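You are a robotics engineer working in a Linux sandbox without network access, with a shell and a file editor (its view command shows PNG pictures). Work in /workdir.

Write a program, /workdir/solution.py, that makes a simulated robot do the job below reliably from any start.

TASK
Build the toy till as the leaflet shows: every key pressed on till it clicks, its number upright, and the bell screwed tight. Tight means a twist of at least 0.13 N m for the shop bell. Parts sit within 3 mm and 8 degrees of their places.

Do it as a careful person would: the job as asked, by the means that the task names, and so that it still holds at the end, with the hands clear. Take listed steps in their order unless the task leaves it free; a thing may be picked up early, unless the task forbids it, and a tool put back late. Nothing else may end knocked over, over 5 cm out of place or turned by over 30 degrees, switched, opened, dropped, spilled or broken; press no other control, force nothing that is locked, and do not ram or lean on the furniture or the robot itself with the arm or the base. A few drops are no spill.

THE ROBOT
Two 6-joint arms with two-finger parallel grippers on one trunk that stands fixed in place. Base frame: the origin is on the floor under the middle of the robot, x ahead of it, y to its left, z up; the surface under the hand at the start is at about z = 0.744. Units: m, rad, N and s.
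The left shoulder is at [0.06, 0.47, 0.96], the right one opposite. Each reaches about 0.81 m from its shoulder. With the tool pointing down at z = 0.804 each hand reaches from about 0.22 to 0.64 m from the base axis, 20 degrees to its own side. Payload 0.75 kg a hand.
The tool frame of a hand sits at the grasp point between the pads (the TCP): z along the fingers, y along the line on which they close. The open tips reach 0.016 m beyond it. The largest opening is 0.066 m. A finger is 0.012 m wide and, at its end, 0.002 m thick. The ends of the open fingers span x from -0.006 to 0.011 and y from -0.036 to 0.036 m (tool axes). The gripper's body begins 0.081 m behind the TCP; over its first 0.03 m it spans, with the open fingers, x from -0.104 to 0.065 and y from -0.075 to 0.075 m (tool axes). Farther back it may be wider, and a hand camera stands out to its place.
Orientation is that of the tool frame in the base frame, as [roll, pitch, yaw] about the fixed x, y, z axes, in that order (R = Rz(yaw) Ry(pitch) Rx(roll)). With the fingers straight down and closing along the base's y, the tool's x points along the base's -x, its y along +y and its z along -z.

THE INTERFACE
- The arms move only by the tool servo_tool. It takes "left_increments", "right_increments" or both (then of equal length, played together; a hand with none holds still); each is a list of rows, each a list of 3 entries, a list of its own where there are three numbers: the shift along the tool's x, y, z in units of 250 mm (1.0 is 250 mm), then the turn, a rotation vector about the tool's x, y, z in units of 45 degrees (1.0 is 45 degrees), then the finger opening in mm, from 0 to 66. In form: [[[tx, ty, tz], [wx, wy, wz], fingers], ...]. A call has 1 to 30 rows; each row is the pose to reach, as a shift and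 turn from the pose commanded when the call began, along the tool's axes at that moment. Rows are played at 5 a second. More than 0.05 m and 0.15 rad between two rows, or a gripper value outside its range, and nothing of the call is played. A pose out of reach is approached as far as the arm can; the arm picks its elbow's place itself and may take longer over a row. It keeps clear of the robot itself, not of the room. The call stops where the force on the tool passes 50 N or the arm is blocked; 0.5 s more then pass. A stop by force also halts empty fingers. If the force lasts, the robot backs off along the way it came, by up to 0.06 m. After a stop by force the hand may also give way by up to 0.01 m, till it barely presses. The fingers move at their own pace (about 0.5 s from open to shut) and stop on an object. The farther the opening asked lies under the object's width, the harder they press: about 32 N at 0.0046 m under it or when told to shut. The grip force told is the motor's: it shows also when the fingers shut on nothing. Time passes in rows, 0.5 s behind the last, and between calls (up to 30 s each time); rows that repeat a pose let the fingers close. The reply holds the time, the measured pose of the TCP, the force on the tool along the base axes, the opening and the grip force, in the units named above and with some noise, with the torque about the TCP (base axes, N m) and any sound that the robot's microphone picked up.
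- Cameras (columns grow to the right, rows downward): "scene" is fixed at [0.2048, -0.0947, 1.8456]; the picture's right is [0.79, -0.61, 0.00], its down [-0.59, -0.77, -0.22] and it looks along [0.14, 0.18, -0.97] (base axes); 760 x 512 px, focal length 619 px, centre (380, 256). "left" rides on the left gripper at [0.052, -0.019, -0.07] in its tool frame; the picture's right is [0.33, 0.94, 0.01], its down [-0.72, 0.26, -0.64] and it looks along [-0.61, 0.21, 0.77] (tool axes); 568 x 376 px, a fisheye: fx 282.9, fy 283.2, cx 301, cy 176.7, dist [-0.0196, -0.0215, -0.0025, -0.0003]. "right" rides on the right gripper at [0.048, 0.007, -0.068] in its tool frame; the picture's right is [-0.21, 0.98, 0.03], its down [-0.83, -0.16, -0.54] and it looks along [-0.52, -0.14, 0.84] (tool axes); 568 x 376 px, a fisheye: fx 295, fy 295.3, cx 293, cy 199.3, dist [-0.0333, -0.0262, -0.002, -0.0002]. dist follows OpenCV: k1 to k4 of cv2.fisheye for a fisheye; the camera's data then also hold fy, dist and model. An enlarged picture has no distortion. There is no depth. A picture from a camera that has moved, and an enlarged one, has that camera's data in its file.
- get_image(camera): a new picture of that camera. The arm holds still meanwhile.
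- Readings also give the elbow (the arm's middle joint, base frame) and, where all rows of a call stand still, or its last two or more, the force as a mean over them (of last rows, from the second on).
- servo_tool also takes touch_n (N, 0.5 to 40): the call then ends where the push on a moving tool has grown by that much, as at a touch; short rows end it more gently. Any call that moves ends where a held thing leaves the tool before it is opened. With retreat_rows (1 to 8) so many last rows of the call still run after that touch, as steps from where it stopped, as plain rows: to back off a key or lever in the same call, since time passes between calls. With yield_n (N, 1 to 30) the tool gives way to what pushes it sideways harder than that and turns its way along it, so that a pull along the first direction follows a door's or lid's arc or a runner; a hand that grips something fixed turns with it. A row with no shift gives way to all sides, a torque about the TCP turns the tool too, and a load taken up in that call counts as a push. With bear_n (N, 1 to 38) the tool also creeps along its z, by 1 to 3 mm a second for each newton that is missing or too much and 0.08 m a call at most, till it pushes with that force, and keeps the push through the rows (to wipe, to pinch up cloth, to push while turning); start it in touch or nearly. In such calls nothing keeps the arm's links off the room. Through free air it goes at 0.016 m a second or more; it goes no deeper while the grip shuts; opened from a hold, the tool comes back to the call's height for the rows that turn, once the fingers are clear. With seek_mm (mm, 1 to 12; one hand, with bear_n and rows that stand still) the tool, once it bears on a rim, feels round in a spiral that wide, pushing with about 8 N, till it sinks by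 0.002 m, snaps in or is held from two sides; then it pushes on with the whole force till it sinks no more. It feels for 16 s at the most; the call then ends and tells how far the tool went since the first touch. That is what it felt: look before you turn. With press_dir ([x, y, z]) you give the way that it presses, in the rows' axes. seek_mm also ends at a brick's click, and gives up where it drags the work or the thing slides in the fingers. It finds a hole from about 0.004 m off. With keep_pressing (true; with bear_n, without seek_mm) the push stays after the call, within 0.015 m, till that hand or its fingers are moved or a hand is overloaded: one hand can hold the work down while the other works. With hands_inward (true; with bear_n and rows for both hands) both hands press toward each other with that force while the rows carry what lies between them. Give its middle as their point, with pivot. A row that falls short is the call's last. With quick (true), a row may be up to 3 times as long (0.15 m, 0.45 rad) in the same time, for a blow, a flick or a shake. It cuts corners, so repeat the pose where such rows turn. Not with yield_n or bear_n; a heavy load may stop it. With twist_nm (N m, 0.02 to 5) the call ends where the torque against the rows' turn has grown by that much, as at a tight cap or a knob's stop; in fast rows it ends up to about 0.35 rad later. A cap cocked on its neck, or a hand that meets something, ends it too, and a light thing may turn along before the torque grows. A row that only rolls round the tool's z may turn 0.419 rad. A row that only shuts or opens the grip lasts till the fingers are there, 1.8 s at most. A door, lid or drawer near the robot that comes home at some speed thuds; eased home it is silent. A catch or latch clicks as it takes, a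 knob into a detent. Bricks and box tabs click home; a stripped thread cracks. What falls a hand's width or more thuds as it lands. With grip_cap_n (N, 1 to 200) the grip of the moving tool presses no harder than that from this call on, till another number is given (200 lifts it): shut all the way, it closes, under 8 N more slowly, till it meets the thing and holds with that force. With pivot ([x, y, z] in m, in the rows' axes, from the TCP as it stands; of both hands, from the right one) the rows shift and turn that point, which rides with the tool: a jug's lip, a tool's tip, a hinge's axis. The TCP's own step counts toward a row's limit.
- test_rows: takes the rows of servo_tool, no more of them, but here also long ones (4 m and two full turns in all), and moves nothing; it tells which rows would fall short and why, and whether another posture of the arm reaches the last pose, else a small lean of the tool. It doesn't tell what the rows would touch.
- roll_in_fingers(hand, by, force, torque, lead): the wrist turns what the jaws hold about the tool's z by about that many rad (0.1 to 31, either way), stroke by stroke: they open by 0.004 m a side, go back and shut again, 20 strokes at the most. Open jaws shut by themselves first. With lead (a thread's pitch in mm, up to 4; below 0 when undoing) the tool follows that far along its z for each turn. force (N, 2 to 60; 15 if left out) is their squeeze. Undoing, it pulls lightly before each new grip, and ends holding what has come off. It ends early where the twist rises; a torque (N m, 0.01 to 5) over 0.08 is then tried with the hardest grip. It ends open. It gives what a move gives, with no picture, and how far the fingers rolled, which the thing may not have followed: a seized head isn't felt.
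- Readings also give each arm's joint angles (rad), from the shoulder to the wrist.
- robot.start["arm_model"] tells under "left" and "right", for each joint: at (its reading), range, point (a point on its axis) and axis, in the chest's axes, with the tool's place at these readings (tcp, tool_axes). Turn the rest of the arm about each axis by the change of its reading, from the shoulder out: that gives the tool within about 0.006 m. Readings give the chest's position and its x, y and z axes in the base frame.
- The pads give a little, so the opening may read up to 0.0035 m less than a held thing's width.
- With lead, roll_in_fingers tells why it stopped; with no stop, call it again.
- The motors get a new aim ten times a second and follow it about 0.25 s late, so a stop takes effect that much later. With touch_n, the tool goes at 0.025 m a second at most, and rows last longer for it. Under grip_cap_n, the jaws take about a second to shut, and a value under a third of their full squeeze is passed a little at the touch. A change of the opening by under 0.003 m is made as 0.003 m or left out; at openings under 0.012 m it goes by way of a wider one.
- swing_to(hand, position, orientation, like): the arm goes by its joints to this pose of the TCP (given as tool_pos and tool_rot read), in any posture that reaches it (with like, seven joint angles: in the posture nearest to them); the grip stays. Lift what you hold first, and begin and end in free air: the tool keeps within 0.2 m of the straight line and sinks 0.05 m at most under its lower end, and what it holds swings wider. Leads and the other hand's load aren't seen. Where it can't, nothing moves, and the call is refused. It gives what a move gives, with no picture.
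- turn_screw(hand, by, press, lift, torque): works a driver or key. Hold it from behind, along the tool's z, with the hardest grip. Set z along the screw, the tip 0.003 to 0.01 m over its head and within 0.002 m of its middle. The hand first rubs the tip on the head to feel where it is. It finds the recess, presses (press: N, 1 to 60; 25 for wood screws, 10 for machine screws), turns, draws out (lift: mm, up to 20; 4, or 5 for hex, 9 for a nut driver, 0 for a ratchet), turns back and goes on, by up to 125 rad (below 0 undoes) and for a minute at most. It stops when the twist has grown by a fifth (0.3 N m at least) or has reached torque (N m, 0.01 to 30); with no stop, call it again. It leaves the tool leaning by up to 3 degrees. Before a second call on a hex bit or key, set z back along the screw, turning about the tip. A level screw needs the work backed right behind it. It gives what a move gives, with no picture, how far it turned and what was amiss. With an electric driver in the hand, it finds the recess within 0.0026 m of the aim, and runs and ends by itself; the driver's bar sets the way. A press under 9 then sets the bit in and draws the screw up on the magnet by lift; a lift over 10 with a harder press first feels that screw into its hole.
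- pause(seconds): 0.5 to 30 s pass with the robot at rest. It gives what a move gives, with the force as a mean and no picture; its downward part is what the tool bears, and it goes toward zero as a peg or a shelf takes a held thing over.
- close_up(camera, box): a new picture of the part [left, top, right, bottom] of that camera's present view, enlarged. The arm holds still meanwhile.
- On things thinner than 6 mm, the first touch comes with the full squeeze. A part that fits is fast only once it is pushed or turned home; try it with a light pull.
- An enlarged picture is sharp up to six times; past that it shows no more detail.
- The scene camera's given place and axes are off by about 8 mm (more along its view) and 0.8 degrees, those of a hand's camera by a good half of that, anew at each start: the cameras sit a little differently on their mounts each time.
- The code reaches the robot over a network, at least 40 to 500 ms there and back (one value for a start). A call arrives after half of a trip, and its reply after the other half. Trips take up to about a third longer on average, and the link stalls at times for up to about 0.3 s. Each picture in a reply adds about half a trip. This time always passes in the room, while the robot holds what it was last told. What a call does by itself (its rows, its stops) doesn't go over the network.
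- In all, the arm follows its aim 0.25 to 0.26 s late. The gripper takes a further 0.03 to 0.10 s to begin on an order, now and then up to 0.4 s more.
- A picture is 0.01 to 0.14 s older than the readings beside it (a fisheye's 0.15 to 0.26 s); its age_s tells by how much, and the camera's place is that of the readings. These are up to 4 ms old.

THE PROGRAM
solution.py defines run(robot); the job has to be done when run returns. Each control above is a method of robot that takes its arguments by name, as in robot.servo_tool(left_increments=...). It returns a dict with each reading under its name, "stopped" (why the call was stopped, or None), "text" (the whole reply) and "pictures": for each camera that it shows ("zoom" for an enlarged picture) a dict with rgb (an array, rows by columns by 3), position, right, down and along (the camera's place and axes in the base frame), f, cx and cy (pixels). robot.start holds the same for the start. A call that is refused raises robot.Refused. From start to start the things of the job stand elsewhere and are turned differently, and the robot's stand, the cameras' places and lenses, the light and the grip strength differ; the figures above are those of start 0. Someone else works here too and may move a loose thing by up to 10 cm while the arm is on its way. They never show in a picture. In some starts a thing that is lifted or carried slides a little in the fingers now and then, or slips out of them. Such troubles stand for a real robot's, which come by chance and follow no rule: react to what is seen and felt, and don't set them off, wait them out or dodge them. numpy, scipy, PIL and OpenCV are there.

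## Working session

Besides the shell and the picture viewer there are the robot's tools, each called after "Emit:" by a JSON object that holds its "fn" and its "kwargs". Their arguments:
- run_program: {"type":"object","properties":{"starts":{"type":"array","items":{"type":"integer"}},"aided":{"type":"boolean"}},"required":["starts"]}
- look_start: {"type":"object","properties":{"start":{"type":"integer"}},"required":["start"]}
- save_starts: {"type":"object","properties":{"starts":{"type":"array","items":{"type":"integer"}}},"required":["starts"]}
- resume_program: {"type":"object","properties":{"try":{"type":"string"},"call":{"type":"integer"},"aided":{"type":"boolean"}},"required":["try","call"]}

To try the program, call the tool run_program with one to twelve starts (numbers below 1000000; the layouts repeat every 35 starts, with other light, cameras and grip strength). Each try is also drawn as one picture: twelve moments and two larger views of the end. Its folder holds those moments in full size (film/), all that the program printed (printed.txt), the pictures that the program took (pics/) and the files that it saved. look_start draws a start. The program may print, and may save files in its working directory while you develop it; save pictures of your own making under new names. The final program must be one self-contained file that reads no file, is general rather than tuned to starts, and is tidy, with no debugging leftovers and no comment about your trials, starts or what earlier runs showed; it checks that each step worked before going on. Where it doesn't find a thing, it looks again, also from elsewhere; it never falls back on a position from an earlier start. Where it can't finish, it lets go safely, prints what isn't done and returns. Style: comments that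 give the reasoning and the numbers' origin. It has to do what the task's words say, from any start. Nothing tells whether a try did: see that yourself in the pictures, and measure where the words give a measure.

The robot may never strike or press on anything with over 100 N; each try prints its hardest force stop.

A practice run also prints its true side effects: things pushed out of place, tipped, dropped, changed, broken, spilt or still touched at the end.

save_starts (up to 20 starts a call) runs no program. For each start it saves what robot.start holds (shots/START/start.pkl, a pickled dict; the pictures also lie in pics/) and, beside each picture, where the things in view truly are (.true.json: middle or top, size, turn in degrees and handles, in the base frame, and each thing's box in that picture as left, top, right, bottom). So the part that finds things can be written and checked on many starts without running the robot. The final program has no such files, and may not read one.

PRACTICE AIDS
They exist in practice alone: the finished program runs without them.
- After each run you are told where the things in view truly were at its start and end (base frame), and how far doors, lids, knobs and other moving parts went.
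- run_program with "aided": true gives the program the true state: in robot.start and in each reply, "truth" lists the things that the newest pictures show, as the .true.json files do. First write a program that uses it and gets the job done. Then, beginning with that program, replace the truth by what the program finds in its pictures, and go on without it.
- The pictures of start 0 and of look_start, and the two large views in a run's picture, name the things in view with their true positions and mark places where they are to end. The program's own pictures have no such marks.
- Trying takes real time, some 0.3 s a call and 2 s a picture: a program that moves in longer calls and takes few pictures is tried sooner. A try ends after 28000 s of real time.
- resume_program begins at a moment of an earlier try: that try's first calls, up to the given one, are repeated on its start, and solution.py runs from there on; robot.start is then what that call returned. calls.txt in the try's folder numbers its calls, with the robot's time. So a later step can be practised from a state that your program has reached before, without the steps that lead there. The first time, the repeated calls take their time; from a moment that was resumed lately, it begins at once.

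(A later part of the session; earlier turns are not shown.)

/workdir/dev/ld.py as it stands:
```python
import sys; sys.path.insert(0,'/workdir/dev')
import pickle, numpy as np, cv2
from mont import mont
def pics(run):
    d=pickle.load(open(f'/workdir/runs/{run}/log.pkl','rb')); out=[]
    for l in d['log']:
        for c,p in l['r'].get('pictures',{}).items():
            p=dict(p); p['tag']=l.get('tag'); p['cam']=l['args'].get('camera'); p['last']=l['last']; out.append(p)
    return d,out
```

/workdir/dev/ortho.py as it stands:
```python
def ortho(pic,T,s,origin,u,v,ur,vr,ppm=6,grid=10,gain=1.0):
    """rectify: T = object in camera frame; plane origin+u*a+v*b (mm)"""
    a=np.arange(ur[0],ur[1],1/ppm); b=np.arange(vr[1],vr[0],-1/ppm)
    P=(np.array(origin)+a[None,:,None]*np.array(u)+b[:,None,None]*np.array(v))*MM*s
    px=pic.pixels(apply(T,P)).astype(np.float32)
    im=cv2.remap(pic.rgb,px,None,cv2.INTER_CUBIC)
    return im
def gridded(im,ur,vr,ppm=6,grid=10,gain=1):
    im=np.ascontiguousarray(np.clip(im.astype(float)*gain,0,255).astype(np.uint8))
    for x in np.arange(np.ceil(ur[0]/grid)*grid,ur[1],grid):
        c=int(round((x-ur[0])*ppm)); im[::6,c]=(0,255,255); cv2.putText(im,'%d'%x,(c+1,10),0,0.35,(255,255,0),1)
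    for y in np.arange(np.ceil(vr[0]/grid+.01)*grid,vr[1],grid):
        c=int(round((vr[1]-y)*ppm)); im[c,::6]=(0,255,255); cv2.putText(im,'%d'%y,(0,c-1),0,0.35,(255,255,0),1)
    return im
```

```bash
cd /workdir && cat src/i_hand.py
```

```text
# ---------------------------------------------------------------- taking and setting down

HOVER = 0.05                                         # over a grasp; the post's top is 36 mm over the fingertips
CARRY = 0.045                                        # a part is carried this high, which clears all others but the post
WEIGHTS = {"till": 5.0, "drawer": 1.5}               # N, by the arm's sag under them; the other parts weigh next to nothing


class Handler(Planner):
    """Takes parts up and sets them down, looking before and after."""

    def see_again(self, arm, part):
        """Looks whether a part still lies as it did, within a few mm, and notes how it lies now."""
        was, rack = part.pose, self.parts["rack"]
        if part.on is rack:
            pic = arm.look(apply(rack.pose, rack.points * [1.2, 1.8, 3]))
            others = self.hiding(pic, [rack] + [coin for coin in self.pieces if coin.on is rack])
            T, share = settle_lying(pic, rack, rack.pose, others, 8 * MM)
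            if share > 0.6:
                self.put(rack, T)
            score, T = next(((s, P) for coin, s, P in coins_in_rack(pic, self.parts, T, others) if coin is part), (0, None))
        else:
            pic = arm.look_at(apply(was, part.middle), part.radius + 0.02)
            others = self.hiding(pic, [part])
            # Where a side is as bright as the table, the outline may settle beside the part; then nearer guesses are tried.
            score, T = -1, None
            for x, y, reach in np.array([(0, 0, 8), (0, 0, 1), (2, 0, 1), (-2, 0, 1), (0, 2, 1), (0, -2, 1)]) * MM:
                if score < SURE:
                    fit = settle_lying(pic, part, shifted(was, [x, y, 0]), others, reach, self.astray(part))
                    score, T = max((score, T), judge(pic, part, *fit, others, True), key=lambda verdict: verdict[0])
        note("see_again", part.name, score, T if T is None else step_to(was, T) * 1e3)
        if score == 0:
            self.find(part, was[:3, 3])
            track = np.vstack([apply(P, 1.2 * part.points) for P in (was, part.pose)])      # it may have shoved others on its way
            for other in self.pieces:
                if other is not part and other.on is None and other.pose is not None and overlap(track, apply(other.pose, other.points)):
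                    self.find(other, other.pose[:3, 3])
            return False
        part.pose, part.score = T, max(score, part.score)
        return np.all(np.abs(step_to(was, T)) < [6 * MM] * 3 + [0.15] * 3)

    def check_on(self, part):
        arm = self.nearest_arm(part.pose[:3, 3])
        if self.view_from(arm, part.pose[:3, 3], 0.24):
            self.see_again(arm, part)

    def see_till(self, arm, reach=8 * MM):
        """Measures the till from where the hand is."""
        till = self.till
        pic = arm.look(apply(till.pose, TILL[0].points * self.scale * 1.15))
        others = self.hiding(pic, [till] + [part for part in self.pieces if part.on is till]) + self.in_hand(arm)
        solids, level = self.built(pic), levelled(till.pose, till.pose[2, 3])
        T, share = settle(pic, solids, level, others, reach)
        if share < 0.75:
            T, share = max((T, share), settle(pic, solids, level, others, 0.025), key=lambda f: f[1])
        note("see_till", share, step_to(till.pose, T) * 1e3)
        if share < (0.5 if norm((T - level)[:3, 3]) < 3 * MM else 0.6):
            raise Trouble("the till is not seen where it was")
        self.put(till, T)

    @staticmethod
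    def in_hand(arm):
        return [(arm.part.solids, inv(arm.chain.mount) @ arm.held)] if arm.part else []

    @staticmethod
    def see_held(arm):
        """Measures how the part sits in the fingers, and tells whether it was seen there.

        It is taken to slide, and to swivel only if nothing else fits: given that freedom, an outline settles on a bevel's inner edges.
        """
        part, mount = arm.part, arm.chain.mount
        if not arm.holding:
            raise Trouble(f"the {part} has slipped out of the fingers")
        if part.name == "bell":                      # it mirrors the fingers, and shows no outline between them
            return False
        pic = arm.look(apply(arm.tool @ arm.held, part.middle + (part.points - part.middle) * (1 + 0.012 / part.radius)))
        ray = unit((apply(arm.held, part.middle) - mount[:3, 3]) * [1, 0, 1])

        def fitted(reach, depth, swivel=0, solids=part.solids):
            held = pose(FINGERTIP / 2 + depth * ray, Ry(swivel * DEG)) @ pose(-FINGERTIP / 2) @ arm.held
            prior = belief([4 * MM, 0.2 * MM, 2 * MM, 0.005, 0.1 if swivel else 0.003, 0.005], held)
            rough = fit_shape(pic, solids, inv(mount) @ held, prior, reach, pic.fingers, reach / 14)
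            return fit_shape(pic, solids, rough.T, prior, MM, pic.fingers, 0.2 * MM)

        best = fitted(4 * MM, 0)
        # Where a key's side mirrors the ground, its groove passes for its lower edge and it seems too far off. Its cap alone then fits.
        if best.share < 0.9 and part.name in STEMS:
            cap = Solid(part.colour, np.maximum(part.points / MM, [-np.inf, -np.inf, GROOVE * part.scale]))
            rival = fitted(4 * MM, 0, solids=[cap])
            best = rival if rival.share > best.share + 0.05 and rival.T[2, 3] < best.T[2, 3] + MM else best
        if best.share < 0.85:                        # it may have slid farther; that has to fit clearly better
            rival = max(fitted(3 * MM, -3 * MM), fitted(3 * MM, 3 * MM), fitted(9 * MM, 0), key=lambda f: f.share)
            best = rival if rival.share > max(best.share + 0.12, 0.8) else best
        if best.share < 0.7:
            rival = max((fitted(6 * MM, 0, swivel) for swivel in (-25, -10, 10, 25)), key=lambda f: f.share)
            best = rival if rival.share > 0.92 else best
        note("see_held", part.name, best.share, arm.gap * 1e3, best.share and step_to(np.eye(4), mount @ best.T @ inv(arm.held)) * 1e3)
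        if best.share > np.interp(norm((mount @ best.T - arm.held)[:3, 3]), [2 * MM, 12 * MM], [0.55, 0.85]):     # a long slide needs good proof
            arm.held = mount @ best.T
        return best.share > 0.7

    @staticmethod
    def steer(arm, T, within, way=Z, tries=3):
        """Trims the tool till the fingertips are near where T has them, and tells how near; along way, a third counts.

        Each order lands about 1 mm off at random, so this is a matter of trying again.
        """
        for k in range(tries + 1):
            miss = apply(T, FINGERTIP) - apply(arm.tool, FINGERTIP)
            off = norm(miss - 2 / 3 * (miss @ way) * way)
            if off < within or k == tries:
                note("steer", k, miss * 1e3)
                return off
            arm.trim(T)

    def take(self, arm, part, width, tool, squarely=True):
        """From the hover over a part: down, with the fingers as wide as its neighbours allow, and grip.

        The pads give up to 3.5 mm. A wider gap than the part means that it is askew, which will do on the way to a stopover.
        """
        ways = width + 2 * LEEWAY * np.array([2.4, 2, 1.5, 1])
        free = self.crowding(arm, np.array([tool] * 3), ways[:3] + 4 * MM, self.obstacles(part)[:1]) == 0
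        arm.grip(ways[np.argmax([*free, True])])
        part.tried.append(tool)
        arm.check(arm.line(raised(tool, 0.5 * MM), 0.08))
        if self.steer(arm, tool, 2 * MM, tool[:3, 1]) > 6 * MM:
            raise Trouble(f"the fingers don't get down beside the {part}")
        arm.check(arm.grip(0, 2))
        note("grip", part.name, arm.gap * 1e3, width * 1e3, arm.reply[arm.hand + "_grip_force"])
        if not -min(4.5 * MM, 0.7 * width) < arm.gap - width < (2.5 if squarely else 6) * MM:
            raise Trouble(f"the fingers shut to {arm.gap / MM:.1f} mm on the {part}")
        part.tried.pop()
        grasps = (part.twins[:, None] @ part.grasps).reshape(-1, 4, 4)
        found = inv(part.pose) @ arm.tool
        grasp = grasps[np.argmin(np.sum((grasps - found) ** 2 * [1, 1, 1, 1e3], (1, 2)))]
        arm.part, arm.held = part, inv(nudge(grasp, step_to(grasp, found) * [1, 0, 1, 0, 1, 0]))
        arm.span, arm.origin, arm.load = arm.gap, part.pose, WEIGHTS.get(part.name, 0.0)
        part.pose = part.on = None

    @staticmethod
    def let_go(arm, T, leeway=LEEWAY):
        """Opens the fingers a little, with the part at rest at pose T, and draws the hand up.

        A light part can cling to a pad. Shutting the fingers over it tells; then it is pressed down and let go again.
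        """
        part, tool, arm.load = arm.part, arm.tool, 0.0
        for _ in range(3):
            arm.grip(arm.span + 2 * leeway + MM, 2)
            part.pose, arm.part = T, None
            arm.rise(HOVER, 0.1)
            arm.grip(0)
            if arm.gap < 2 * MM:
                return arm.check(arm.grip(OPEN))
            part.pose, arm.part = None, part
            arm.check(arm.line(raised(tool, -2 * MM), 0.04, learn=False))
        part.on = None
        raise Trouble(f"the {part} clings to the fingers")

    def tool_for(self, arm, T, seating=False):
        """The tool's pose that has the held part at pose T, or at a twin of it."""
        cost, tools = self.holds(arm, arm.part, T[None], self.obstacles(arm.part, 10.0), seating,
                                 (inv(arm.held)[None], np.array([arm.gap])))
        if np.isinf(cost[0, 0]):
            raise Trouble(f"the {arm.part} has turned in the fingers")
        return tools[0, 0]

    def set_down(self, arm, T):
        """Lays the held part at pose T, unless the camera sees or the hand feels that something has been put there."""
        part = arm.part
        self.travel(arm, raised(self.tool_for(arm, T), CARRY))
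        self.see_held(arm)
        ground = np.vstack([np.r_[T[:2, 3], self.table] + circle(share * (part.radius + 0.012), 0) for share in (0.3, 0.7, 1)])
        view = Overview(arm.look_at(ground.mean(0), part.radius + 0.06), self.table)
        coloured = (view.tints != GREY) & ~view.covered(self.hiding(view.pic, ()) + self.in_hand(arm), 4)
        note("set_down", view.shows(coloured, ground).mean())
        if T is arm.origin or view.shows(coloured, ground).mean() < 0.08:
            arm.load = 0.0                           # the table is to bear it
            arm.line(self.tool_for(arm, T), 0.05, learn=False)
            note("down", (arm.tool @ arm.held - T)[:3, 3] * 1e3)
            if T is arm.origin or (arm.tool @ arm.held - T)[2, 3] < 7 * MM:
                return self.let_go(arm, T)
        self.floor = stamp(np.uint8(self.floor), ground, 0) > 0
        raise Trouble(f"something lies where the {part} was to be set down")

    def put_aside(self, arm):
        """Lays the held part on free table: back where it lay; else upright if the hand can; else as it hangs in the fingers."""
        part, grasp = arm.part, (inv(arm.held)[None], np.array([arm.gap]))
        obstacles = self.obstacles(part, 10.0)
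        vacant = self.heights()[cells_of(apply(arm.origin, edge_points(part.solids[:1])))].max() < self.table + 5 * MM
        for R in [None] * bool(vacant and part.name not in SLOTS) + [part.rests[0][0][:3, :3], (arm.tool @ arm.held)[:3, :3]]:
            poses = arm.origin[None] if R is None else self.lying(part, R)
            cost = self.holds(arm, part, poses, obstacles, grasps=grasp)[0][:, 0] if len(poses) else [np.inf]
            if np.min(cost) < 10:
                return self.set_down(arm, arm.origin if R is None else poses[np.argmin(cost)])
        self.set_down(arm, arm.origin)

    def fetch(self, part, park=False):
        """Gets the part into a hand that can seat it; or, to park it, onto free table.

        A part that has not moved, yet doesn't show from two sides close by, is taken as it was measured from farther off.
        """
        unseen = 0
        for _ in range(8):
            arm, width, tool, stopover = self.plan(part, park)
            was, arm.opening = part.pose, OPEN
            self.travel(arm, raised(tool, HOVER))
            if unseen > 1 or self.see_again(arm, part):
                self.take(arm, part, width, part.pose @ inv(was) @ tool, stopover is None)
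                arm.rise(CARRY)
                self.see_held(arm)
                if stopover is not None:
                    self.set_down(arm, stopover)
                if stopover is None or park:
                    return arm
                unseen = 0
            elif norm((part.pose - was)[:3, 3]) < 6 * MM:
                part.tried.append(tool)
                unseen += 1
        raise Trouble(f"the {part} could not be taken")

    def in_the_way(self, part):
        """Whether a part lies on the till's site; or on its way there, unless it can't be moved and the till must go over it."""
        points = apply(part.pose, part.points)
        return overlap(self.footprint(self.site, 0.01, part), points) or overlap(self.swept(), points) and self.movable(part)

    def clear_site(self):
        """Parks what lies on the till's site or close behind it; then makes sure that nothing near it has been moved onto it meanwhile."""
        def behind(part):
            return self.shielded(part, self.site[None])[0] and self.movable(part)

        for again in range(3):
            for part in sorted(self.loose, key=lambda p: -p.pose[1, 3]):
                if self.in_the_way(part) or not again and behind(part):
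                    self.fetch(part, park=True)
            for part in sorted(self.loose, key=lambda p: p.pose[1, 3]):
                if overlap(self.footprint(self.site, 0.1), apply(part.pose, part.points)):
                    self.check_on(part)
            if not any(map(self.in_the_way, self.loose)):
                return
        raise Trouble("the till's site can't be cleared")

    def routes_to(self, site):
        """The till's poses on the way to a site, straight or bowed to a side. It turns late, when it is clear of its neighbours."""
        start = self.till.pose
        shift, angle = (site - start)[:3, 3], yaw_of(site @ inv(start))
        for bow in (0, 0.02, -0.02, 0.04, -0.04, 0.06, -0.06):
            yield np.array([pose(start[:3, 3] + s * shift + bow * np.sin(np.pi * s) * Y, Rz(s * s * angle) @ start[:3, :3])
                            for s in np.linspace(0, 1, 13)])

    def carries(self, arm, route, obstacles):
        """For each grasp, the costs of carrying the till from the start of a route to each of its poses, and from each to its end."""
        till = self.till
        tips = till.grasps[:, :3, 3] + till.grasps[:, :3, :3] @ FINGERTIP
        cost, tools = self.holds(arm, till, route, obstacles)
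        cost += 30 * norm(tips[:, :2] * (1 - np.abs(till.grasps[:, :2, 1])))             # off its middle, it would swivel between the pads
        # A stretched arm barely lifts the till. Leaning the tool brings the wrist, 0.2 m behind it, nearer the shoulder.
        cost += (np.maximum(norm(tools[..., :2, 3] - 0.2 * tools[..., :2, 2] - arm.chain.shoulder[:2]) - 0.48, 0) / 0.04) ** 2
        some = np.isfinite(cost).any(0)
        own = [(cv2.dilate(self.heights(self.pieces), disc(2 * MM)), np.inf)]             # a leaning hand may meet the till itself
        cost[:, some] += self.crowding(arm, till.pose @ till.grasps[some], till.widths[some] + 4 * LEEWAY, own)
        angles = arm.chain.ik_many((route[:, None] @ till.grasps).reshape(-1, 4, 4))[0].reshape(*cost.shape, 6)
        breaks = np.cumsum(np.isinf(cost) | (np.abs(np.diff(angles, axis=0, prepend=angles[:1])).max(2) > 0.7), 0)
        return np.where(breaks == 0, cost[0] + cost, np.inf), np.where(breaks == breaks[-1], cost + cost[-1], np.inf)

    def till_move(self, sites, prices):
        """Settles on one of these sites and on the route there, on which the till may be set down once for a fresh grasp.

        Gives the first leg: the arm, its grasp's number, and the till's poses.
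        """
        till, obstacles, arms, least = self.till, self.obstacles(self.till), list(self.arms.values()), np.inf
        fixed = np.maximum(self.heights([till, *filter(self.movable, self.pieces)]), self.clutter) > self.table + MM
        no_room = fixed | ~self.floor
        ground = np.vstack([share * edge_points(till.solids[:1]) for share in np.linspace(0.2, 1.1, 7)])
        for site, price in zip(sites, prices):
            if price >= least:
                break
            route = min(self.routes_to(site), key=lambda poses: sum(fixed[cells_of(apply(T, ground))].sum() for T in poses[2:]))
            there, onward = np.stack([self.carries(arm, route, obstacles) for arm in arms], 1)
            stops = [np.inf if no_room[cells_of(apply(T, ground))].any() else 2 * REGRASP for T in route[1:-1]]
            totals = price + there + np.r_[np.inf, stops + onward.min((0, 2))[1:-1], 0][:, None]
            if totals.min() < least:
                a, stop, k = np.unravel_index(totals.argmin(), totals.shape)
                least, self.site, self.route = totals.min(), site, route
        if np.isinf(least):
            self.site = None
            raise Trouble("no hand can carry the till")
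        note("till_move", least, arms[a].hand, till.grasps[k], self.site, stop)
        return arms[a], k, self.route[:stop + 1]

    def carry_till(self, arm, k, route):
        """Carries the till along a route by a key's stem."""
        till = self.till
        grasp, arm.opening = till.grasps[k], OPEN
        self.travel(arm, raised(till.pose @ grasp, HOVER))
        self.see_till(arm)
        # It is carried low, in case it slips, and lifted higher only if it has to pass over something.
        passed = np.any([stamp(np.zeros(GRID, np.uint8), apply(T, 1.03 * till.points), 1) for T in route[1:]], 0)
        lift = np.clip(np.maximum(self.heights([till]), self.clutter)[passed].max() - self.table + 0.025, 0.035, 0.085)
        way = [arm.near(raised(T @ grasp, min(lift, 0.03 + 0.015 * n))) for n, T in enumerate(route)]
        self.take(arm, till, till.widths[k], till.pose @ grasp)
        # So loaded, the joints' friction alone can read as enough force for a stop; then the way is taken up again.
        for _ in range(4):
            if not arm.follow([way[:1], way], 0.05) or not arm.holding:
                break
            way = way[np.argmin(norm(way - arm.angles)):]
        arm.load = 0.0
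        if not arm.holding or norm((arm.tool - route[-1] @ grasp)[:2, 3]) > 0.03:
            raise Trouble("the till could not be carried to its site")
        arm.check(arm.line(route[-1] @ grasp, 0.04, learn=False))
        self.let_go(arm, route[-1])
        self.see_till(arm, 0.02)

    @property
    def strayed(self):
        """How far the till is off its site, as a share of what the choice of the site allows for."""
        step = step_to(self.site, self.till.pose)
        return max(norm(step[:2]) / STRAY, abs(step[5]) / STRAY_TURN)

    def bring_till(self):
        """Clears a site that both hands reach, and brings the till there."""
        if self.site is None:
            self.till_move(*self.sites())
        for _ in range(3):
            leg = self.till_move([self.site], [0])
            self.clear_site()
            checkpoint(self, "parked")
            self.carry_till(*leg)
            if self.strayed < 0.7:
                self.route = [self.till.pose]
                return
        raise Trouble("the till has not come to its site")

    def recover(self):
        """After a trouble: empties the hands, draws them up, and finds out anew where the things near them are."""
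        spot = self.arms[self.busy].tool[:3, 3]
        for arm in sorted(self.arms.values(), key=lambda a: a.hand != self.busy):
            if arm.part is self.till:
                T, arm.load = levelled(arm.tool @ arm.held, self.table), 0.0
                if arm.holding:
                    arm.follow([[arm.near(T @ inv(arm.held))]], 0.04, False)
                self.let_go(arm, T)
            elif arm.holding:
                arm.part.tried.append(arm.tool)
                self.withdraw(arm)
                self.see_held(arm)
                self.put_aside(arm)
            elif arm.hand == self.busy:
                arm.part, arm.load = None, 0.0
                arm.grip(max(arm.opening, arm.gap + LEEWAY))
                arm.rise(HOVER * (arm.tool[2, 3] < self.table + 0.2))
        self.find_till_again()
        for part in self.pieces:
            if part.pose is None or part.on is None and part.score < LIKELY:
                self.find(part, spot)
            elif part.on is None and norm((part.pose[:3, 3] - spot)[:2]) < part.radius + 0.13:
                self.check_on(part)

    def withdraw(self, arm):
        """Draws the held part out of its seat, if it is in it."""
        x, y, z = (inv(self.seat_of(arm.part)) @ arm.tool @ arm.held)[:3, 3]
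        if arm.part.name == "drawer" and abs(x) < 0.02 and y > -0.07 and z < 0.01:
            arm.check(arm.line(shifted(arm.tool, (-0.075 - y) * self.till.pose[:3, 1]), 0.04, learn=False))
        arm.rise(0.03)
```

```bash
cd /workdir && cat src/j_build.py
```

```text
# ---------------------------------------------------------------- building

# How far (mm) each part goes from its first touch to where the hand leaves it.
DEPTHS = {**dict.fromkeys(STEMS, 10.2), **dict.fromkeys(SLOTS, 11.5), "drawer": 49.3, "bell": 7.6, "roll": 25, "post": 13, "display": 15.5}
# Aims (mm along and across the pads) for one attempt after another. Most seats guide a part in from 1.7 mm off, and
# how it sits is least sure along the pads. A round coin finds its own way along its slot, but has only 1 mm across it.
AIMS = [(0, 0), (0, 0), (2, 0), (-2, 0), (0, 1.5), (0, -1.5), (4, 0), (-4, 0)]
COIN_AIMS = [(0, across) for across in (0, 1, -1, 2, -2, 0.5, -0.5, 1.5, -1.5, 3, -3)]
PUSH_FITS = (*STEMS, "post", "display")
PRESSES = (10, 18, 27, 36)                           # N; push fits need up to 32
HOME = 1.6 * MM                                      # a part that stands out less is in place: about half of the 3 mm allowed
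WOUND = -2.7                                         # a stroke on the bell turns the wrist from here to the opposite angle
TIGHT = 0.13                                         # N m, the twist asked for
DOME = lathed("brown", [(17.3 * np.cos(a), 5.5 + 9.3 * np.sin(a)) for a in np.linspace(0, 1.4, 6)])


class Builder(Handler):
    """The leaflet's steps."""

    @property
    def mishaps(self):
        """What can end a step: a failed check, a refused move, or a picture that leaves a fit nothing to work on."""
        return Trouble, self.robot.Refused, ValueError, cv2.error

    def way_out(self, part):
        return self.till.pose[:3, :3] @ (-Y if part.name == "drawer" else Z)

    def standing_out(self, arm):
        """How far the held part is out of its seat."""
        return (arm.tool @ arm.held - self.seat_of(arm.part))[:3, 3] @ self.way_out(arm.part)

    def entered(self, arm):
        """Whether the held part is far enough in to stay: half way; or, as the roll's forks are open, all but 5 mm."""
        return self.standing_out(arm) < (5 if arm.part.name == "roll" else DEPTHS[arm.part.name] / 2) * MM * self.scale

    def seat_tool(self, arm, out=0.0):
        """The tool's pose with the held part so far out of its seat."""
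        return shifted(self.tool_for(arm, self.seat_of(arm.part), True), out * self.way_out(arm.part))

    def line_up(self, arm, depth, offset):
        """Brings the held part to 3 mm over its seat, measuring both with the one camera."""
        self.see_till(arm)
        self.see_held(arm)
        arm.check(arm.line(shifted(self.seat_tool(arm, depth + 3.5 * MM), offset), 0.05))
        self.see_till(arm, 2 * MM)
        self.steer(arm, shifted(self.seat_tool(arm, depth + 3 * MM), offset), 0.9 * MM, Z, 4)

    def slide_in(self, arm, force):
        """Moves the held part into its seat and presses with this force. Tells how far it still stands out."""
        arm.check(arm.line(self.seat_tool(arm), 0.02, push=-force * Z))
        note("slide_in", arm.part.name, force, inv(self.seat_of(arm.part)) @ arm.tool @ arm.held)
        return self.standing_out(arm)

    def feed_drawer(self, arm):
        """Feeds the held drawer in as one does by hand, since its play (1 mm to each side, 2.5 mm overhead) is finer than the arm's aim.

        One corner goes in first, well inside the opening and sinking till it is on the sill. That corner is laid
        against its wall, and the drawer swings straight about it. Where it catches, the camera sees the light till go along.
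        """
        drawer, depth = arm.part, DEPTHS["drawer"] * self.scale
        side = 1 if arm.near(self.seat_tool(arm))[5] > 0 else -1          # the way in which the wrist has room
        corner = np.array([75 * side, 56, 0]) * MM * self.scale

        def tool(aside, inward, up, yaw):
            R = Rz(side * yaw * DEG)
            return self.seat_of(drawer) @ pose(corner - R @ corner + np.array([side * aside, inward - depth, up]) * MM, R) @ inv(arm.held)

        def goes(speed, *stops):
            """Moves by these stops (mm and degrees), and tells how far in the first and the other corner then are."""
            for stop in stops:
                arm.check(arm.line(tool(*stop), speed, learn=False))
            self.see_till(arm, 0.012)
            self.see_held(arm)
            note("feed", inv(self.seat_of(drawer)) @ arm.tool @ arm.held)
            corners = corner * [[1, 1, 1], [-1, 1, 1]]
            return (apply(inv(self.seat_of(drawer)) @ arm.tool @ arm.held, corners) - corners)[:, 1] / MM + depth

        if not drawer.tried and not self.see_held(arm):
            raise Trouble("the drawer sits askew in the fingers")
        self.travel(arm, tool(-4, -20, 3, 5))
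        goes(0.03)
        for up in (2.5, 4, 0.5, 2.5):
            goes(0.03, (-4, -4, up, 5))
            self.steer(arm, tool(-4, -3, up, 5), 1.5 * MM, self.way_out(drawer))
            if (goes(0.005, (-4, 3, up, 5), (-4, 8, -3, 5))[0] > 3 and goes(0.012, (4, 7, 0, 5), (4, 10, 0, 0))[1] > 3
                    and goes(0.025, (0, 30, 0, 0))[0] > 18 and goes(0.025, (0, depth, 0, 0))[0] > depth / 2):
                return
            goes(0.04, (0, -6, 1, 2))
            if norm((self.till.pose - self.route[-1])[:2, 3]) > 0.04:     # pushed any farther, the till may shove other things
                break
        raise Trouble("the drawer doesn't go into the till")

    def enter(self, arm):
        """Lowers the held part into its seat. Where it meets the rim, aims again, at last a little to each side."""
        part = arm.part
        depth = DEPTHS[part.name] * MM * self.scale
        self.travel(arm, self.seat_tool(arm, depth + 0.022))
        for along, across in COIN_AIMS if part.name in SLOTS else AIMS:
            self.line_up(arm, depth, (along * np.cross(Z, arm.tool[:3, 1]) + across * arm.tool[:3, 1]) * MM)
            if depth / 2 < self.slide_in(arm, 2) < depth - 2 * MM:
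                self.slide_in(arm, 8)
            if self.entered(arm):
                return
            arm.check(arm.line(raised(arm.tool, depth + 0.015 - self.standing_out(arm)), 0.05))
        raise Trouble(f"the {part} doesn't go into its seat")

    def place(self, part):
        """Takes a part to its seat, presses it in if it is a push fit, and lets go."""
        if part.name in ("drawer", "bell") and self.strayed > 1:         # later, no stem is free to carry it by
            self.bring_till()
        if self.astray(part) and part.name not in SLOTS:           # how it leans isn't sure; on the table it rights itself
            self.fetch(part, park=True)
        arm = self.fetch(part)
        checkpoint(self, "held " + part.name)
        arm.heard = ""
        (self.feed_drawer if part.name == "drawer" else self.enter)(arm)
        for force in PRESSES if part.name in PUSH_FITS else ():
            if "snap" in arm.heard or (self.slide_in(arm, force) < MM and part.name not in STEMS):
                break
        # A key that hasn't clicked may have slid up in the fingers instead of down its stem.
        if part.name in STEMS and "snap" not in arm.heard and not (self.see_held(arm) and abs(self.standing_out(arm)) < 4 * MM):
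            raise Trouble(f"the {part} is not on its stem")
        part.on = self.till
        self.let_go(arm, self.seat_of(part), 3 * MM)
        part.clicked = "snap" in arm.heard           # a key that the fingers held askew clicks only as they open

    def proud(self, arm, part):
        """How far a part on the till stands out of its place, the one way in which its seat leaves it free; infinite if it isn't seen."""
        self.see_till(arm)
        place, way = self.till.pose @ part.place, self.way_out(part)
        pic = arm.look_at(apply(part.pose, part.middle), part.radius + 0.02)
        solids, others, outs = part.solids, self.hiding(pic, [part]), (0, 3, 6, 10)
        if part.name == "bell":                      # its skirt mirrors the deck, so only the dome shows
            solids, outs = [DOME.resized(self.scale)], (0, 2, 4, 6, 8)
        if part.name == "drawer":                    # and of the shut drawer, only the knob
            solids, outs = [solid.moved(np.eye(4), solid.look == "blue") for solid in solids], range(0, 90, 4)
        tilt = 0.003 if part.name in STEMS else 0.02
        spread = 4 * MM * np.abs(way @ place[:3, :3]) + 0.3 * MM + X * 1.5 * MM * (part.name in ("roll", "drawer"))
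        fit = max((fit_shape(pic, solids, inv(pic.pose) @ shifted(place, out * MM * way), belief([*spread, tilt, tilt, 0.03]),
                             0.7 * MM, others, 0.3 * MM) for out in outs), key=lambda f: f.share)
        note("proud", part.name, fit.share, inv(place) @ pic.pose @ fit.T)
        if fit.share < 0.7 or part.name in STEMS and norm((pic.pose @ fit.T - place)[:2, 3]) > 2 * MM:
            return np.inf
        part.pose = pic.pose @ fit.T
        return (part.pose - place)[:3, 3] @ way

    def measure(self, part):
        """proud, from where the hand is or else from other sides; a doubtful case gets a second view."""
        outs = [self.proud(self.arms[self.busy], part)]
        for spin, side in ((0, 0), (70, 20), (-70, -20), (150, 0)):
            point = apply(part.pose, part.middle - Y * 0.06 * (part.name == "drawer"))
            arm = self.nearest_arm(point)
            if np.isfinite(outs).sum() < 1 + (HOME < min(outs) < 5 * HOME) and self.view_from(arm, point, 0.22, spin * DEG, side * DEG, 20 * DEG):
                outs.append(self.proud(arm, part))
        if np.isfinite(min(outs)) or part.clicked:   # where the camera fails, the click has to do
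            return np.nan_to_num(min(outs), posinf=0)
        part.lose()
        raise Trouble(f"the {part} is not seen in its seat")

    def poke(self, part, point, poses):
        """The arm, and its tool's pose in the part's frame, that best has shut fingertips at a point of the part."""
        turned = [Rx(a * DEG) @ Ry(b * DEG) @ Rz(c * 90 * DEG) @ DOWN for a in range(-24, 33, 8) for b in range(-24, 25, 8) for c in range(4)]
        tools = np.array([pose(np.array(point) * MM * self.scale - R @ FINGERTIP, R) for R in turned])
        costs = np.array([self.holds(arm, part, np.array(poses), self.obstacles(part), True, (tools, np.full(len(tools), -LEEWAY)))[0].sum(0)
                          for arm in self.arms.values()])
        k, best = np.unravel_index(costs.argmin(), costs.shape)
        note("poke", HANDS[k], costs.min(), tools[best])
        if np.isinf(costs.min()):
            raise Trouble(f"no hand reaches the {part}")
        arm = self.arms[HANDS[k]]
        return arm, inv(poses[0]) @ self.holds(arm, part, poses[0][None], [], True, (tools[best][None], np.zeros(1)))[1][0, 0]

    def push_home(self, part, force):
        """Pushes with shut fingertips: on the drawer's knob till the till itself gives way by some mm; else on the part's top."""
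        drawer = part.name == "drawer"
        point = (0, -82, 12) if drawer else (0, 0, part.points[:, 2].max() / MM / self.scale)
        arm, tool = self.poke(part, point, [part.pose, self.till.pose @ part.place])
        before = 0.012 * self.way_out(part)
        arm.opening, arm.heard = OPEN, ""
        self.travel(arm, shifted(part.pose @ tool, before + 0.04 * Z))
        self.see_till(arm)
        arm.grip(0)
        arm.check(arm.line(shifted(part.pose @ tool, before), 0.06))
        home = self.till.pose @ part.place @ tool
        if drawer:
            arm.check(arm.line(shifted(home, -0.4 * before), 0.03, learn=False))
        else:
            arm.check(arm.line(home, 0.02, push=-force * Z))
        arm.check(arm.line(shifted(arm.tool, before), 0.05))
        part.clicked |= "snap" in arm.heard
        arm.rise(HOVER)
        arm.grip(OPEN)

    @staticmethod
    def bear(arm, force):
        """Presses down with about this force from where the tool is; with 0, rests there. The wrist keeps its twist."""
        beyond = arm.beyond(-force * Z)
        aim = arm.q + arm.lead(arm.q, np.clip(beyond / 0.002, -1, 1)) + beyond
        arm.check(arm.play([np.r_[aim[:5], arm.aim[5]]] * 2))

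    @staticmethod
    def twist(arm, by, step, **options):
        """Rolls the wrist clockwise, so much a row. Tells why it was stopped, if it was, and the twist then read."""
        stopped = arm.play([arm.aim + np.eye(6)[5] * angle for angle in np.r_[np.arange(step, by, step), by, by]], **options)
        return stopped, arm.reply[arm.hand + "_wrist_torque"][2]

    def stroke(self, arm, idle):
        """Turns the gripped bell through the wrist's range, noting the idle twists. Tells whether it met its seat."""
        self.bear(arm, 4)
        for _ in range(6):
            stopped, twist = self.twist(arm, -WOUND / 3, 0.1, twist_nm=0.12)
            if stopped or twist > np.median(idle) + 0.12 or arm.gap < arm.span - 2.5 * MM:
                return True
            idle.append(twist)
        return False

    def tighten(self, arm, idle):
        """Twists the seated bell on by small steps, bearing down so that the till's feet hold. Tells the twist reached.

        At 20 N m a rad, a step adds 0.1 N m at the most. A reading is good to 0.04 N m, so the twist is taken
        well past the one asked for; where the pads slip before that, many readings are averaged.
        """
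        self.bear(arm, 6)
        twists = [0.0] * 3
        while np.mean(twists[-4:]) < TIGHT + 0.07:
            if len(twists) > 100 or arm.gap < arm.span - 2.5 * MM:
                return np.mean(twists[-20:])
            twists.append(self.twist(arm, 0.005, 0.005)[1] - idle)
            note("tighten", [twists[-1] + idle], idle)
        return np.mean(twists[-4:])

    def screw_bell(self, bell):
        """Screws the bell down, stroke by stroke. The twist read while it runs freely is the wrist's own friction."""
        self.measure(bell)
        costs, tools = zip(*[self.holds(arm, bell, self.seat_of(bell)[None], [], True) for arm in self.arms.values()])
        k, _, best = np.unravel_index(np.argmin(costs), np.shape(costs))
        if np.isinf(np.min(costs)):
            raise Trouble("no hand reaches the bell")
        arm, grasp, idle = self.arms[HANDS[k]], inv(self.seat_of(bell)) @ tools[k][0, best], [0.1]

        def wound_back(height):
            upright = levelled(self.till.pose @ bell.place, (self.till.pose @ bell.place)[2, 3] + height)
            return arm.chain.fk(np.r_[arm.near(upright @ grasp)[:5], WOUND])

        arm.opening = bell.widths[0] + 0.014
        self.travel(arm, wound_back(0.03))
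        for _ in range(12):                          # the thread has four turns, which take five strokes
            height = self.proud(arm, bell)
            if np.isinf(height):
                raise Trouble("the bell is not seen on its stud")
            arm.check(arm.line(wound_back(height), 0.05))
            self.steer(arm, wound_back(height), 0.8 * MM)
            arm.check(arm.grip(0, 2))
            arm.span = bell.widths[0] - 2 * MM       # the pads give that much; a smaller gap means that they are slipping off
            twist = self.stroke(arm, idle) and self.tighten(arm, np.median(idle))
            self.bear(arm, 0)
            arm.grip(bell.widths[0] + 0.014, 2)
            if twist > TIGHT + 0.015:
                arm.rise(HOVER)
                if self.measure(bell) > HOME:
                    raise Trouble("the bell binds before it is down")
                bell.clicked = True
                return print(f"bell: tightened with {twist:.2f} N m")
            if not arm.aim_known:
                arm.rise(0.03)
                self.travel(arm, wound_back(0.03))
            arm.check(arm.follow([[np.r_[arm.angles[:5], WOUND]]]))
        raise Trouble("the bell doesn't get tight")

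    def fit(self, part):
        """One step of the leaflet, from whatever state an earlier attempt has left."""
        if part.on is not self.till:
            self.place(part)
        if part.name == "bell" and not part.clicked:
            self.screw_bell(part)
        home = HOME * (2 if part.name in (*SLOTS, "roll") else 1)         # these have play, which makes them seem higher
        for force in (*PRESSES[1:], None):
            out = self.measure(part)
            # A key's click tells more than the camera. Once a part has been pushed as hard as any needs,
            # a click that wasn't heard or 1 mm of error in the measure doesn't count.
            if (part.clicked if part.name in STEMS else out < home) or not force and out < home + MM * (part.name not in STEMS):
                part.pose = self.till.pose @ part.place if part.name in PUSH_FITS else part.pose
                return
            if force:
                self.push_home(part, force if part.name in PUSH_FITS else 3)
        raise Trouble(f"the {part} stands out of its place")

    def inspect(self, part):
        point = apply(part.pose, part.middle - Y * 0.06 * (part.name == "drawer"))
        self.view_from(self.nearest_arm(point), point, 0.22, 0, 0, 20 * DEG)
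        self.fit(part)

    def persist(self, step, *arguments):
        """Does a step; after a trouble, sorts things out and tries again, unless the troubles keep coming."""
        troubles = []
        while True:
            try:
                if troubles:
                    self.recover()
                return step(*arguments)
            except self.mishaps as trouble:
                note("TROUBLE", trouble, "" if isinstance(trouble, Trouble) else _tb.format_exc())
                troubles.append(str(trouble))
                if troubles.count(troubles[-1]) == 6 or len(troubles) == 14:
                    raise
                print(trouble)

    def build(self):
        self.measure_up()
        self.persist(self.survey)
        self.persist(self.bring_till)
        for part in self.pieces:
            checkpoint(self, "before " + part.name)
            self.persist(self.fit, part)
            part.done = True
        checkpoint(self, "built")
        for part in self.pieces:                     # what has no catch may have been knocked since it went in
            if not part.clicked:
                part.done = False
                self.persist(self.inspect, part)
                part.done = True

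    def retire(self):
        """Lays down what is still held, and folds both arms away."""
        for arm in sorted(self.arms.values(), key=lambda a: a.hand != self.busy):
            try:
                if arm.part:
                    self.recover()
                if arm.hand == self.busy:
                    arm.grip(max(arm.opening, arm.gap + LEEWAY))
                    self.travel(arm, arm.chain.fk(REST))
            except self.mishaps as trouble:
                print(trouble)


def run(robot):
    builder = Builder(robot)
    try:
        builder.build()
        print("The till is built.")
    except builder.mishaps as trouble:
        print(f"Stopped: {trouble}. Not done:", ", ".join(str(part) for part in builder.pieces if not part.done) or "all of it")
    finally:
        builder.retire()
```

View /workdir/runs/059_start294/film.png

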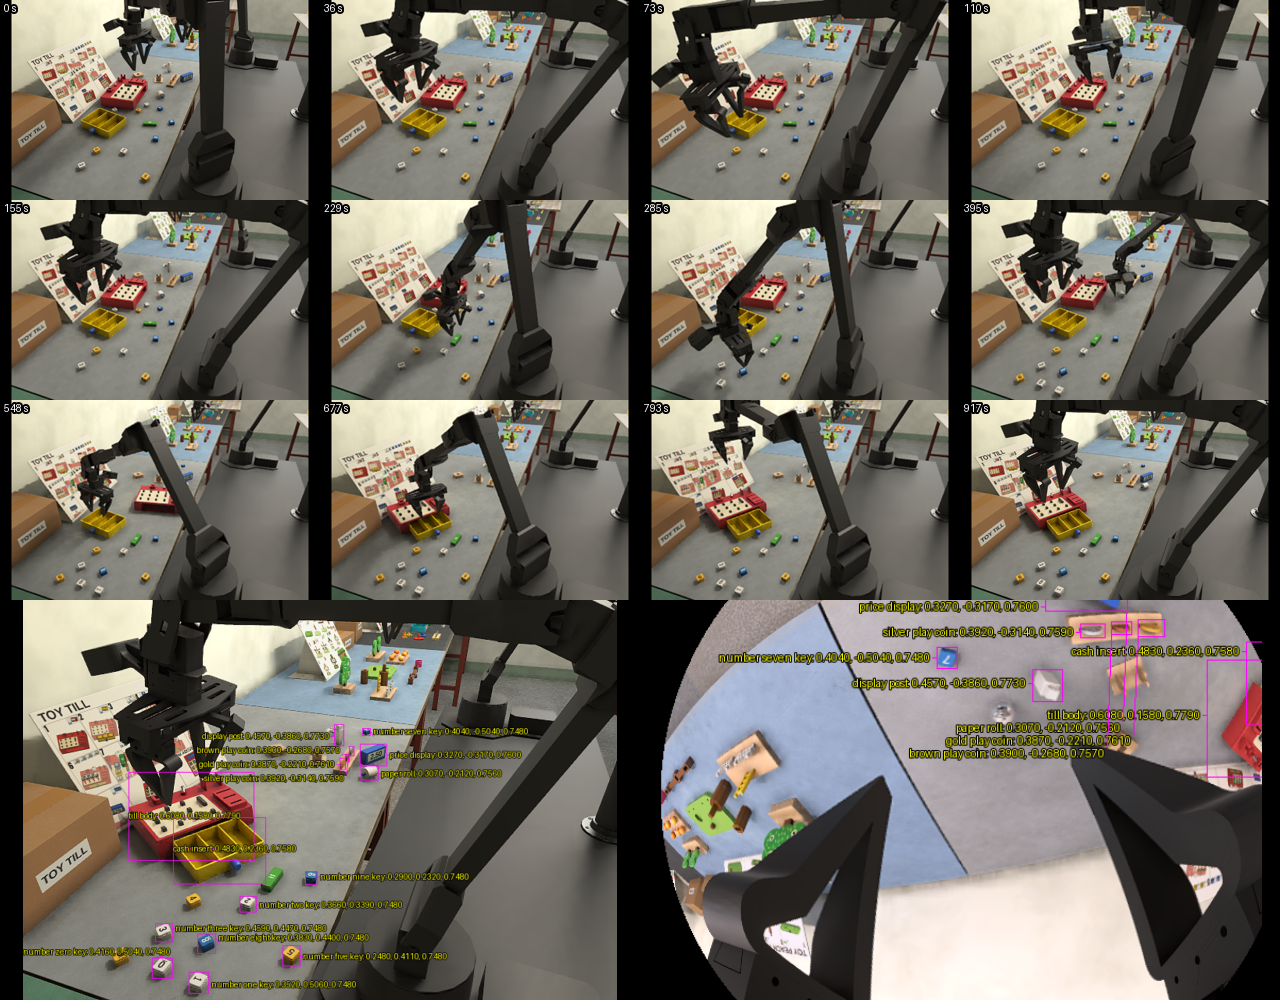

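```bash
cd /workdir && ls runs/059_start294/pics | grep png | tr '\n' ' ' | head -c 3000; echo; wc -l runs/059_start294/calls.txt; head -c 1500 runs/059_start294/calls.txt; cat dev/raw.py; cat dev/common.py
```

```text
000_left.png 000_right.png 000_scene.png 005_zoom.png 007_zoom.png 008_zoom.png 011_zoom.png 016_zoom.png 020_zoom.png 023_zoom.png 026_zoom.png 030_zoom.png 035_zoom.png 038_zoom.png 039_zoom.png 041_zoom.png 047_zoom.png 051_zoom.png 053_zoom.png 057_zoom.png 061_zoom.png 066_zoom.png 067_zoom.png 068_zoom.png 069_zoom.png 070_zoom.png 071_zoom.png 074_zoom.png 075_zoom.png 076_zoom.png 077_zoom.png 078_zoom.png 079_zoom.png 082_zoom.png 083_zoom.png 085_zoom.png 086_zoom.png 087_zoom.png 089_zoom.png 090_zoom.png 092_zoom.png 093_zoom.png 094_zoom.png 096_zoom.png 097_zoom.png 098_zoom.png 099_zoom.png 100_zoom.png 103_zoom.png 104_zoom.png 105_zoom.png 106_zoom.png 107_zoom.png 108_zoom.png 109_zoom.png 110_zoom.png 111_zoom.png 113_zoom.png 114_zoom.png 115_zoom.png 116_zoom.png 119_zoom.png 120_zoom.png 121_zoom.png 122_zoom.png 123_zoom.png 124_zoom.png 125_zoom.png 126_zoom.png 127_zoom.png 128_zoom.png 130_zoom.png 131_zoom.png 132_zoom.png 133_zoom.png 134_zoom.png 135_zoom.png 136_zoom.png 137_zoom.png 140_zoom.png 141_zoom.png 142_zoom.png 143_zoom.png 144_zoom.png 145_zoom.png 146_zoom.png 149_zoom.png 150_zoom.png 151_zoom.png 152_zoom.png 156_zoom.png 157_zoom.png 158_zoom.png 159_zoom.png 160_zoom.png 161_zoom.png 162_zoom.png 163_zoom.png 164_zoom.png 165_zoom.png 168_zoom.png 169_zoom.png 170_zoom.png 171_zoom.png 173_zoom.png 176_zoom.png 177_zoom.png 179_zoom.png 180_zoom.png 181_zoom.png 182_zoom.png 185_zoom.png 186_zoom.png 187_zoom.png 188_zoom.png 189_zoom.png 190_zoom.png 192_zoom.png 193_zoom.png 196_zoom.png 198_zoom.png 200_zoom.png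 205_zoom.png 212_zoom.png 214_zoom.png 215_zoom.png 224_zoom.png 230_zoom.png 234_zoom.png 235_zoom.png 243_zoom.png 249_zoom.png 251_zoom.png 252_zoom.png 261_zoom.png 266_zoom.png 269_zoom.png 270_zoom.png 280_zoom.png 288_zoom.png 292_zoom.png 293_zoom.png 302_zoom.png 310_zoom.png 313_zoom.png 314_zoom.png 325_zoom.png 332_zoom.png 334_zoom.png 335_zoom.png 342_zoom.png 345_zoom.png 349_zoom.png 351_zoom.png 353_zoom.png 359_zoom.png 369_zoom.png 373_zoom.png 375_zoom.png 379_zoom.png 381_zoom.png 383_zoom.png 388_zoom.png 399_zoom.png 405_zoom.png 410_zoom.png 411_zoom.png 413_zoom.png 415_zoom.png 416_zoom.png 424_zoom.png 426_zoom.png 428_zoom.png 430_zoom.png 435_zoom.png 437_zoom.png 438_zoom.png 441_zoom.png 442_zoom.png 445_zoom.png 446_zoom.png 449_zoom.png 450_zoom.png 452_zoom.png 453_zoom.png 455_zoom.png 456_zoom.png 461_zoom.png 462_zoom.png 465_zoom.png 466_zoom.png 469_zoom.png 470_zoom.png 474_zoom.png 475_zoom.png 479_zoom.png 480_zoom.png 486_zoom.png 488_zoom.png 489_zoom.png 491_zoom.png 493_zoom.png 495_zoom.png 500_zoom.png 502_zoom.png 503_zoom.png 512_zoom.png 514_zoom.png 517_zoom.png 519_zoom.png 521_zoom.png 525_zoom.png 530_zoom.png 535_zoom.png 540_zoom.png 543_zoom.png 544_zoom.png 547_zoom.png 551_zoom.png 552_zoom.png 560_zoom.png 562_zoom.png 564_zoom.png 566_zoom.png 568_zoom.png 570_zoom.png 575_zoom.png 577_zoom.png 579_zoom.png 581_zoom.png 583_zoom
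592 runs/059_start294/calls.txt
1 1.7 s swing_to
2 3.9 s swing_to
3 5.8 s swing_to
4 6.1 s close_up
5 9.4 s servo_tool
6 9.6 s close_up
7 10.2 s close_up
8 12.6 s servo_tool
9 12.8 s close_up
10 14.7 s servo_tool
11 16.1 s servo_tool
12 17.9 s servo_tool
13 18.2 s close_up
14 19.6 s servo_tool
15 21.1 s servo_tool
16 22.3 s servo_tool
17 22.6 s close_up
18 24.8 s servo_tool
19 25.1 s close_up
20 27.0 s servo_tool
21 28.7 s servo_tool
22 29.0 s close_up
23 30.9 s servo_tool
24 32.3 s servo_tool
25 32.5 s close_up
26 34.4 s servo_tool
27 36.4 s servo_tool
28 38.3 s swing_to
29 38.6 s close_up
30 41.9 s servo_tool
31 42.1 s close_up
32 42.7 s close_up
33 45.2 s servo_tool
34 45.4 s close_up
35 47.1 s servo_tool
36 48.7 s servo_tool
37 50.4 s servo_tool
38 51.6 s servo_tool
39 51.9 s close_up
40 53.5 s servo_tool
41 55.3 s servo_tool
42 55.5 s close_up
43 57.8 s servo_tool
44 58.1 s close_up
45 59.9 s servo_tool
46 61.5 s servo_tool
47 61.8 s close_up
48 63.7 s servo_tool
49 65.0 s servo_tool
50 65.3 s close_up
51 67.6 s servo_tool
52 69.6 s servo_tool
53 72.8 s servo_tool
54 73.1 s close_up
55 73.5 s close_up
56 74.1 s close_up
57 74.7 s close_up
58 75.5 s close_up
59 76.4 s close_up
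60 79.9 s servo_tool
61 80.2 s close_up
62 80.7 s close_up
63 81.2 s close_up
64 82.0 s close_up
65 82.8 s close_up
66 83.6 s close_up
67 86.4 s servo_tool
68 86.7 s close_up
69 87.1 s close_up
70 90.5 s servo_tool
71 90.8 s close_up
72 91.2 s close_up
73 92.3 s close_up
74 92.8 s close_up
75 93.6 s close_up
76 96.4 s servo_tool
7# usage: raw.py 051_223 cols size n... -> /tmp/a.png
import sys,glob,cv2,numpy as np,json,os
d='/workdir/runs/'+sys.argv[1].replace('_','_start'); cols,S=int(sys.argv[2]),int(sys.argv[3]); ims=[]
for a in sys.argv[4:]:
    for n in range(int(a.split('-')[0]),int(a.split('-')[-1])+1):
        f=f'{d}/pics/{n:03d}_zoom.png'
        if not os.path.exists(f): continue
        im=cv2.imread(f)[::-1,::-1]; j=json.load(open(f[:-3]+'json')); s=S/max(im.shape[:2]); im=cv2.resize(im,None,fx=s,fy=s,interpolation=cv2.INTER_AREA)
        c=np.zeros((S,S,3),np.uint8); c[:im.shape[0],:im.shape[1]]=im
        cv2.putText(c,f"{n} "+' '.join('%.2f'%v for v in j['position']),(3,14),0,0.45,(0,255,255),1); ims.append(c)
while len(ims)%cols: ims.append(ims[0]*0)
cv2.imwrite('/tmp/a.png',np.vstack([np.hstack(ims[i:i+cols]) for i in range(0,len(ims),cols)]))
import sys,time,glob; sys.path.insert(0,'/workdir/dev')
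from ld import *
for f in sorted(glob.glob('/workdir/src/[a-y]_*.py'))+['/workdir/dev/ba.py']: exec(compile(open(f).read(),f,'exec'))
np.set_printoptions(precision=1,suppress=True,linewidth=200)
def fing(ch,gap): return [(FINGERS[s],inv(ch.mount)@pose([0,s*gap/2,0])) for s in(1,-1)]
def calpic(p,CH):
    h=p['cam']; c=CH[h]; q=c.ik_many(toolT(p['last'],h)[None])[0][0]
    pic=Picture(p,c.fk(q+c.offsets)@c.mount); pic.others=fing(c,p['last'][h+'_finger_gap']); return pic
exec(open('/workdir/dev/ortho.py').read())
def note(*a): pass
def stream(path):
    out=[]
    with open(path,'rb') as f:
        while True:
            try: out.append(pickle.load(f))
            except EOFError: return out
def looks(run,lo=0,hi=10**9):
    out=[]
    for d in stream(f'/workdir/runs/{run}/looks.pkl'):
        if not lo<=d['n']<=hi: continue
        rgb=cv2.imdecode(d['png'],1) if d['file'] is None else np.ascontiguousarray(cv2.imread(f"/workdir/runs/{run}/pics/{d['file']}")[...,::-1])
        p=Picture(dict(rgb=rgb,f=d['f'],cx=d['centre'][0]+.5,cy=d['centre'][1]+.5),d['pose'],[(FINGERS[s],inv(d['mount'])@pose([0,s*d['gap']/2,0])) for s in(1,-1)])
        p.n,p.hand,p.q,p.gap,p.mount=d['n'],d['hand'],d['q'],d['gap'],d['mount']; out.append(p)
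    return out
def start_of(run):
    st,d=pickle.load(open(sorted(glob.glob(f'/workdir/runs/{run}/cp/*.pkl'),key=lambda f:int(f.split('/')[-1][:-4]))[0],'rb'))
    for p in st['pictures'].values(): p['rgb']=np.zeros(p['shape'],np.uint8)
    return st,d[1]
import json
NAMES={'till body':'till','cash insert':'drawer','display post':'post','price display':'display','paper roll':'roll','gold play coin':'gold','silver play coin':'silver','brown play coin':'brown',**{f'number {w} key':str(i) for i,w in enumerate('zero one two three four five six seven eight nine'.split())}}
def truth(s,till):
    T={NAMES[t['name']]:pose([*t['centre'][:2],t['foot_top_z'][0]],Rz(t['yaw']*DEG)) for t in json.load(open(glob.glob(f'/workdir/shots/{s}/pics/*scene.true.json')[0]))['things']}
    return {k:till@inv(T['till'])@v for k,v in T.items()}
class D(dict): __getattr__=dict.get
def adjust(make,par,O,free=None,its=9,reach=.008):
    """O: [pic,guess,scale,others,prior]"""
    for it in range(its):
        sl=(1.0 if it<its/3 else 0.5 if it<its*2/3 else 0.25)*MM; F=[]
        for pic,g,s,oth,pr in O:
            f=fit_shape(pic,[x.resized(s) for x in make(D(par))],g,pr,reach,oth,sl); f.guess,f.prior=g,pr; F.append(f)
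        par,sd,r=bundle(lambda p:make(D(p)),par,free or list(par),[(o[0],f,o[2]) for o,f in zip(O,F) if f.share>.4],sig=0.7,slack=sl)
    print(round(r,2),' '.join(f'{k}={par[k]:.2f}({sd[k]:.2f})' for k in sd),np.round([f.share*100 for f in F]).astype(int))
    return par,F
_t=open('/workdir/dev/devtail.py').read(); _pk=pickle; _ST={}
exec(_t[_t.index('def _fmt'):_t.index('def note')]+_t[_t.index('def restore'):_t.index('_run=run')])
def cell_at(run,n=None,cls=None):
    class R: start={}
    fs=sorted(glob.glob(f'/workdir/runs/{run}/cp/*.pkl'),key=lambda f:int(f.split('/')[-1][:-4]))
    return restore(cls or globals().get('Builder') or globals().get('Handler') or globals().get('Planner') or Cell,R(),fs[n or 0] if not n or n<20 else f'/workdir/runs/{run}/cp/{n}.pkl')
def mapimg(c):
    im=np.zeros(GRID+(3,),np.uint8); im[c.floor]=(90,90,90); im[c.clutter>c.table+MM]=(150,100,40)
    h=c.heights(); im[h>c.table+MM]=(60,120,220)
    if getattr(c,'site',None) is not None: cv2.polylines(im,[cv2.convexHull(np.int32(np.stack(cells_of(c.footprint(c.site))[::-1],-1)))],True,(255,255,0))
    im=np.ascontiguousarray(im[::-1,::-1])
    for p in c.parts.values():
        if p.pose is not None: i,j=cells_of(p.pose[:3,3]); cv2.putText(im,p.name[:3],(int(GRID[1]-j-3),int(GRID[0]-i+3)),0,0.35,(255,255,255))
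    return im[60:430,130:770]
```

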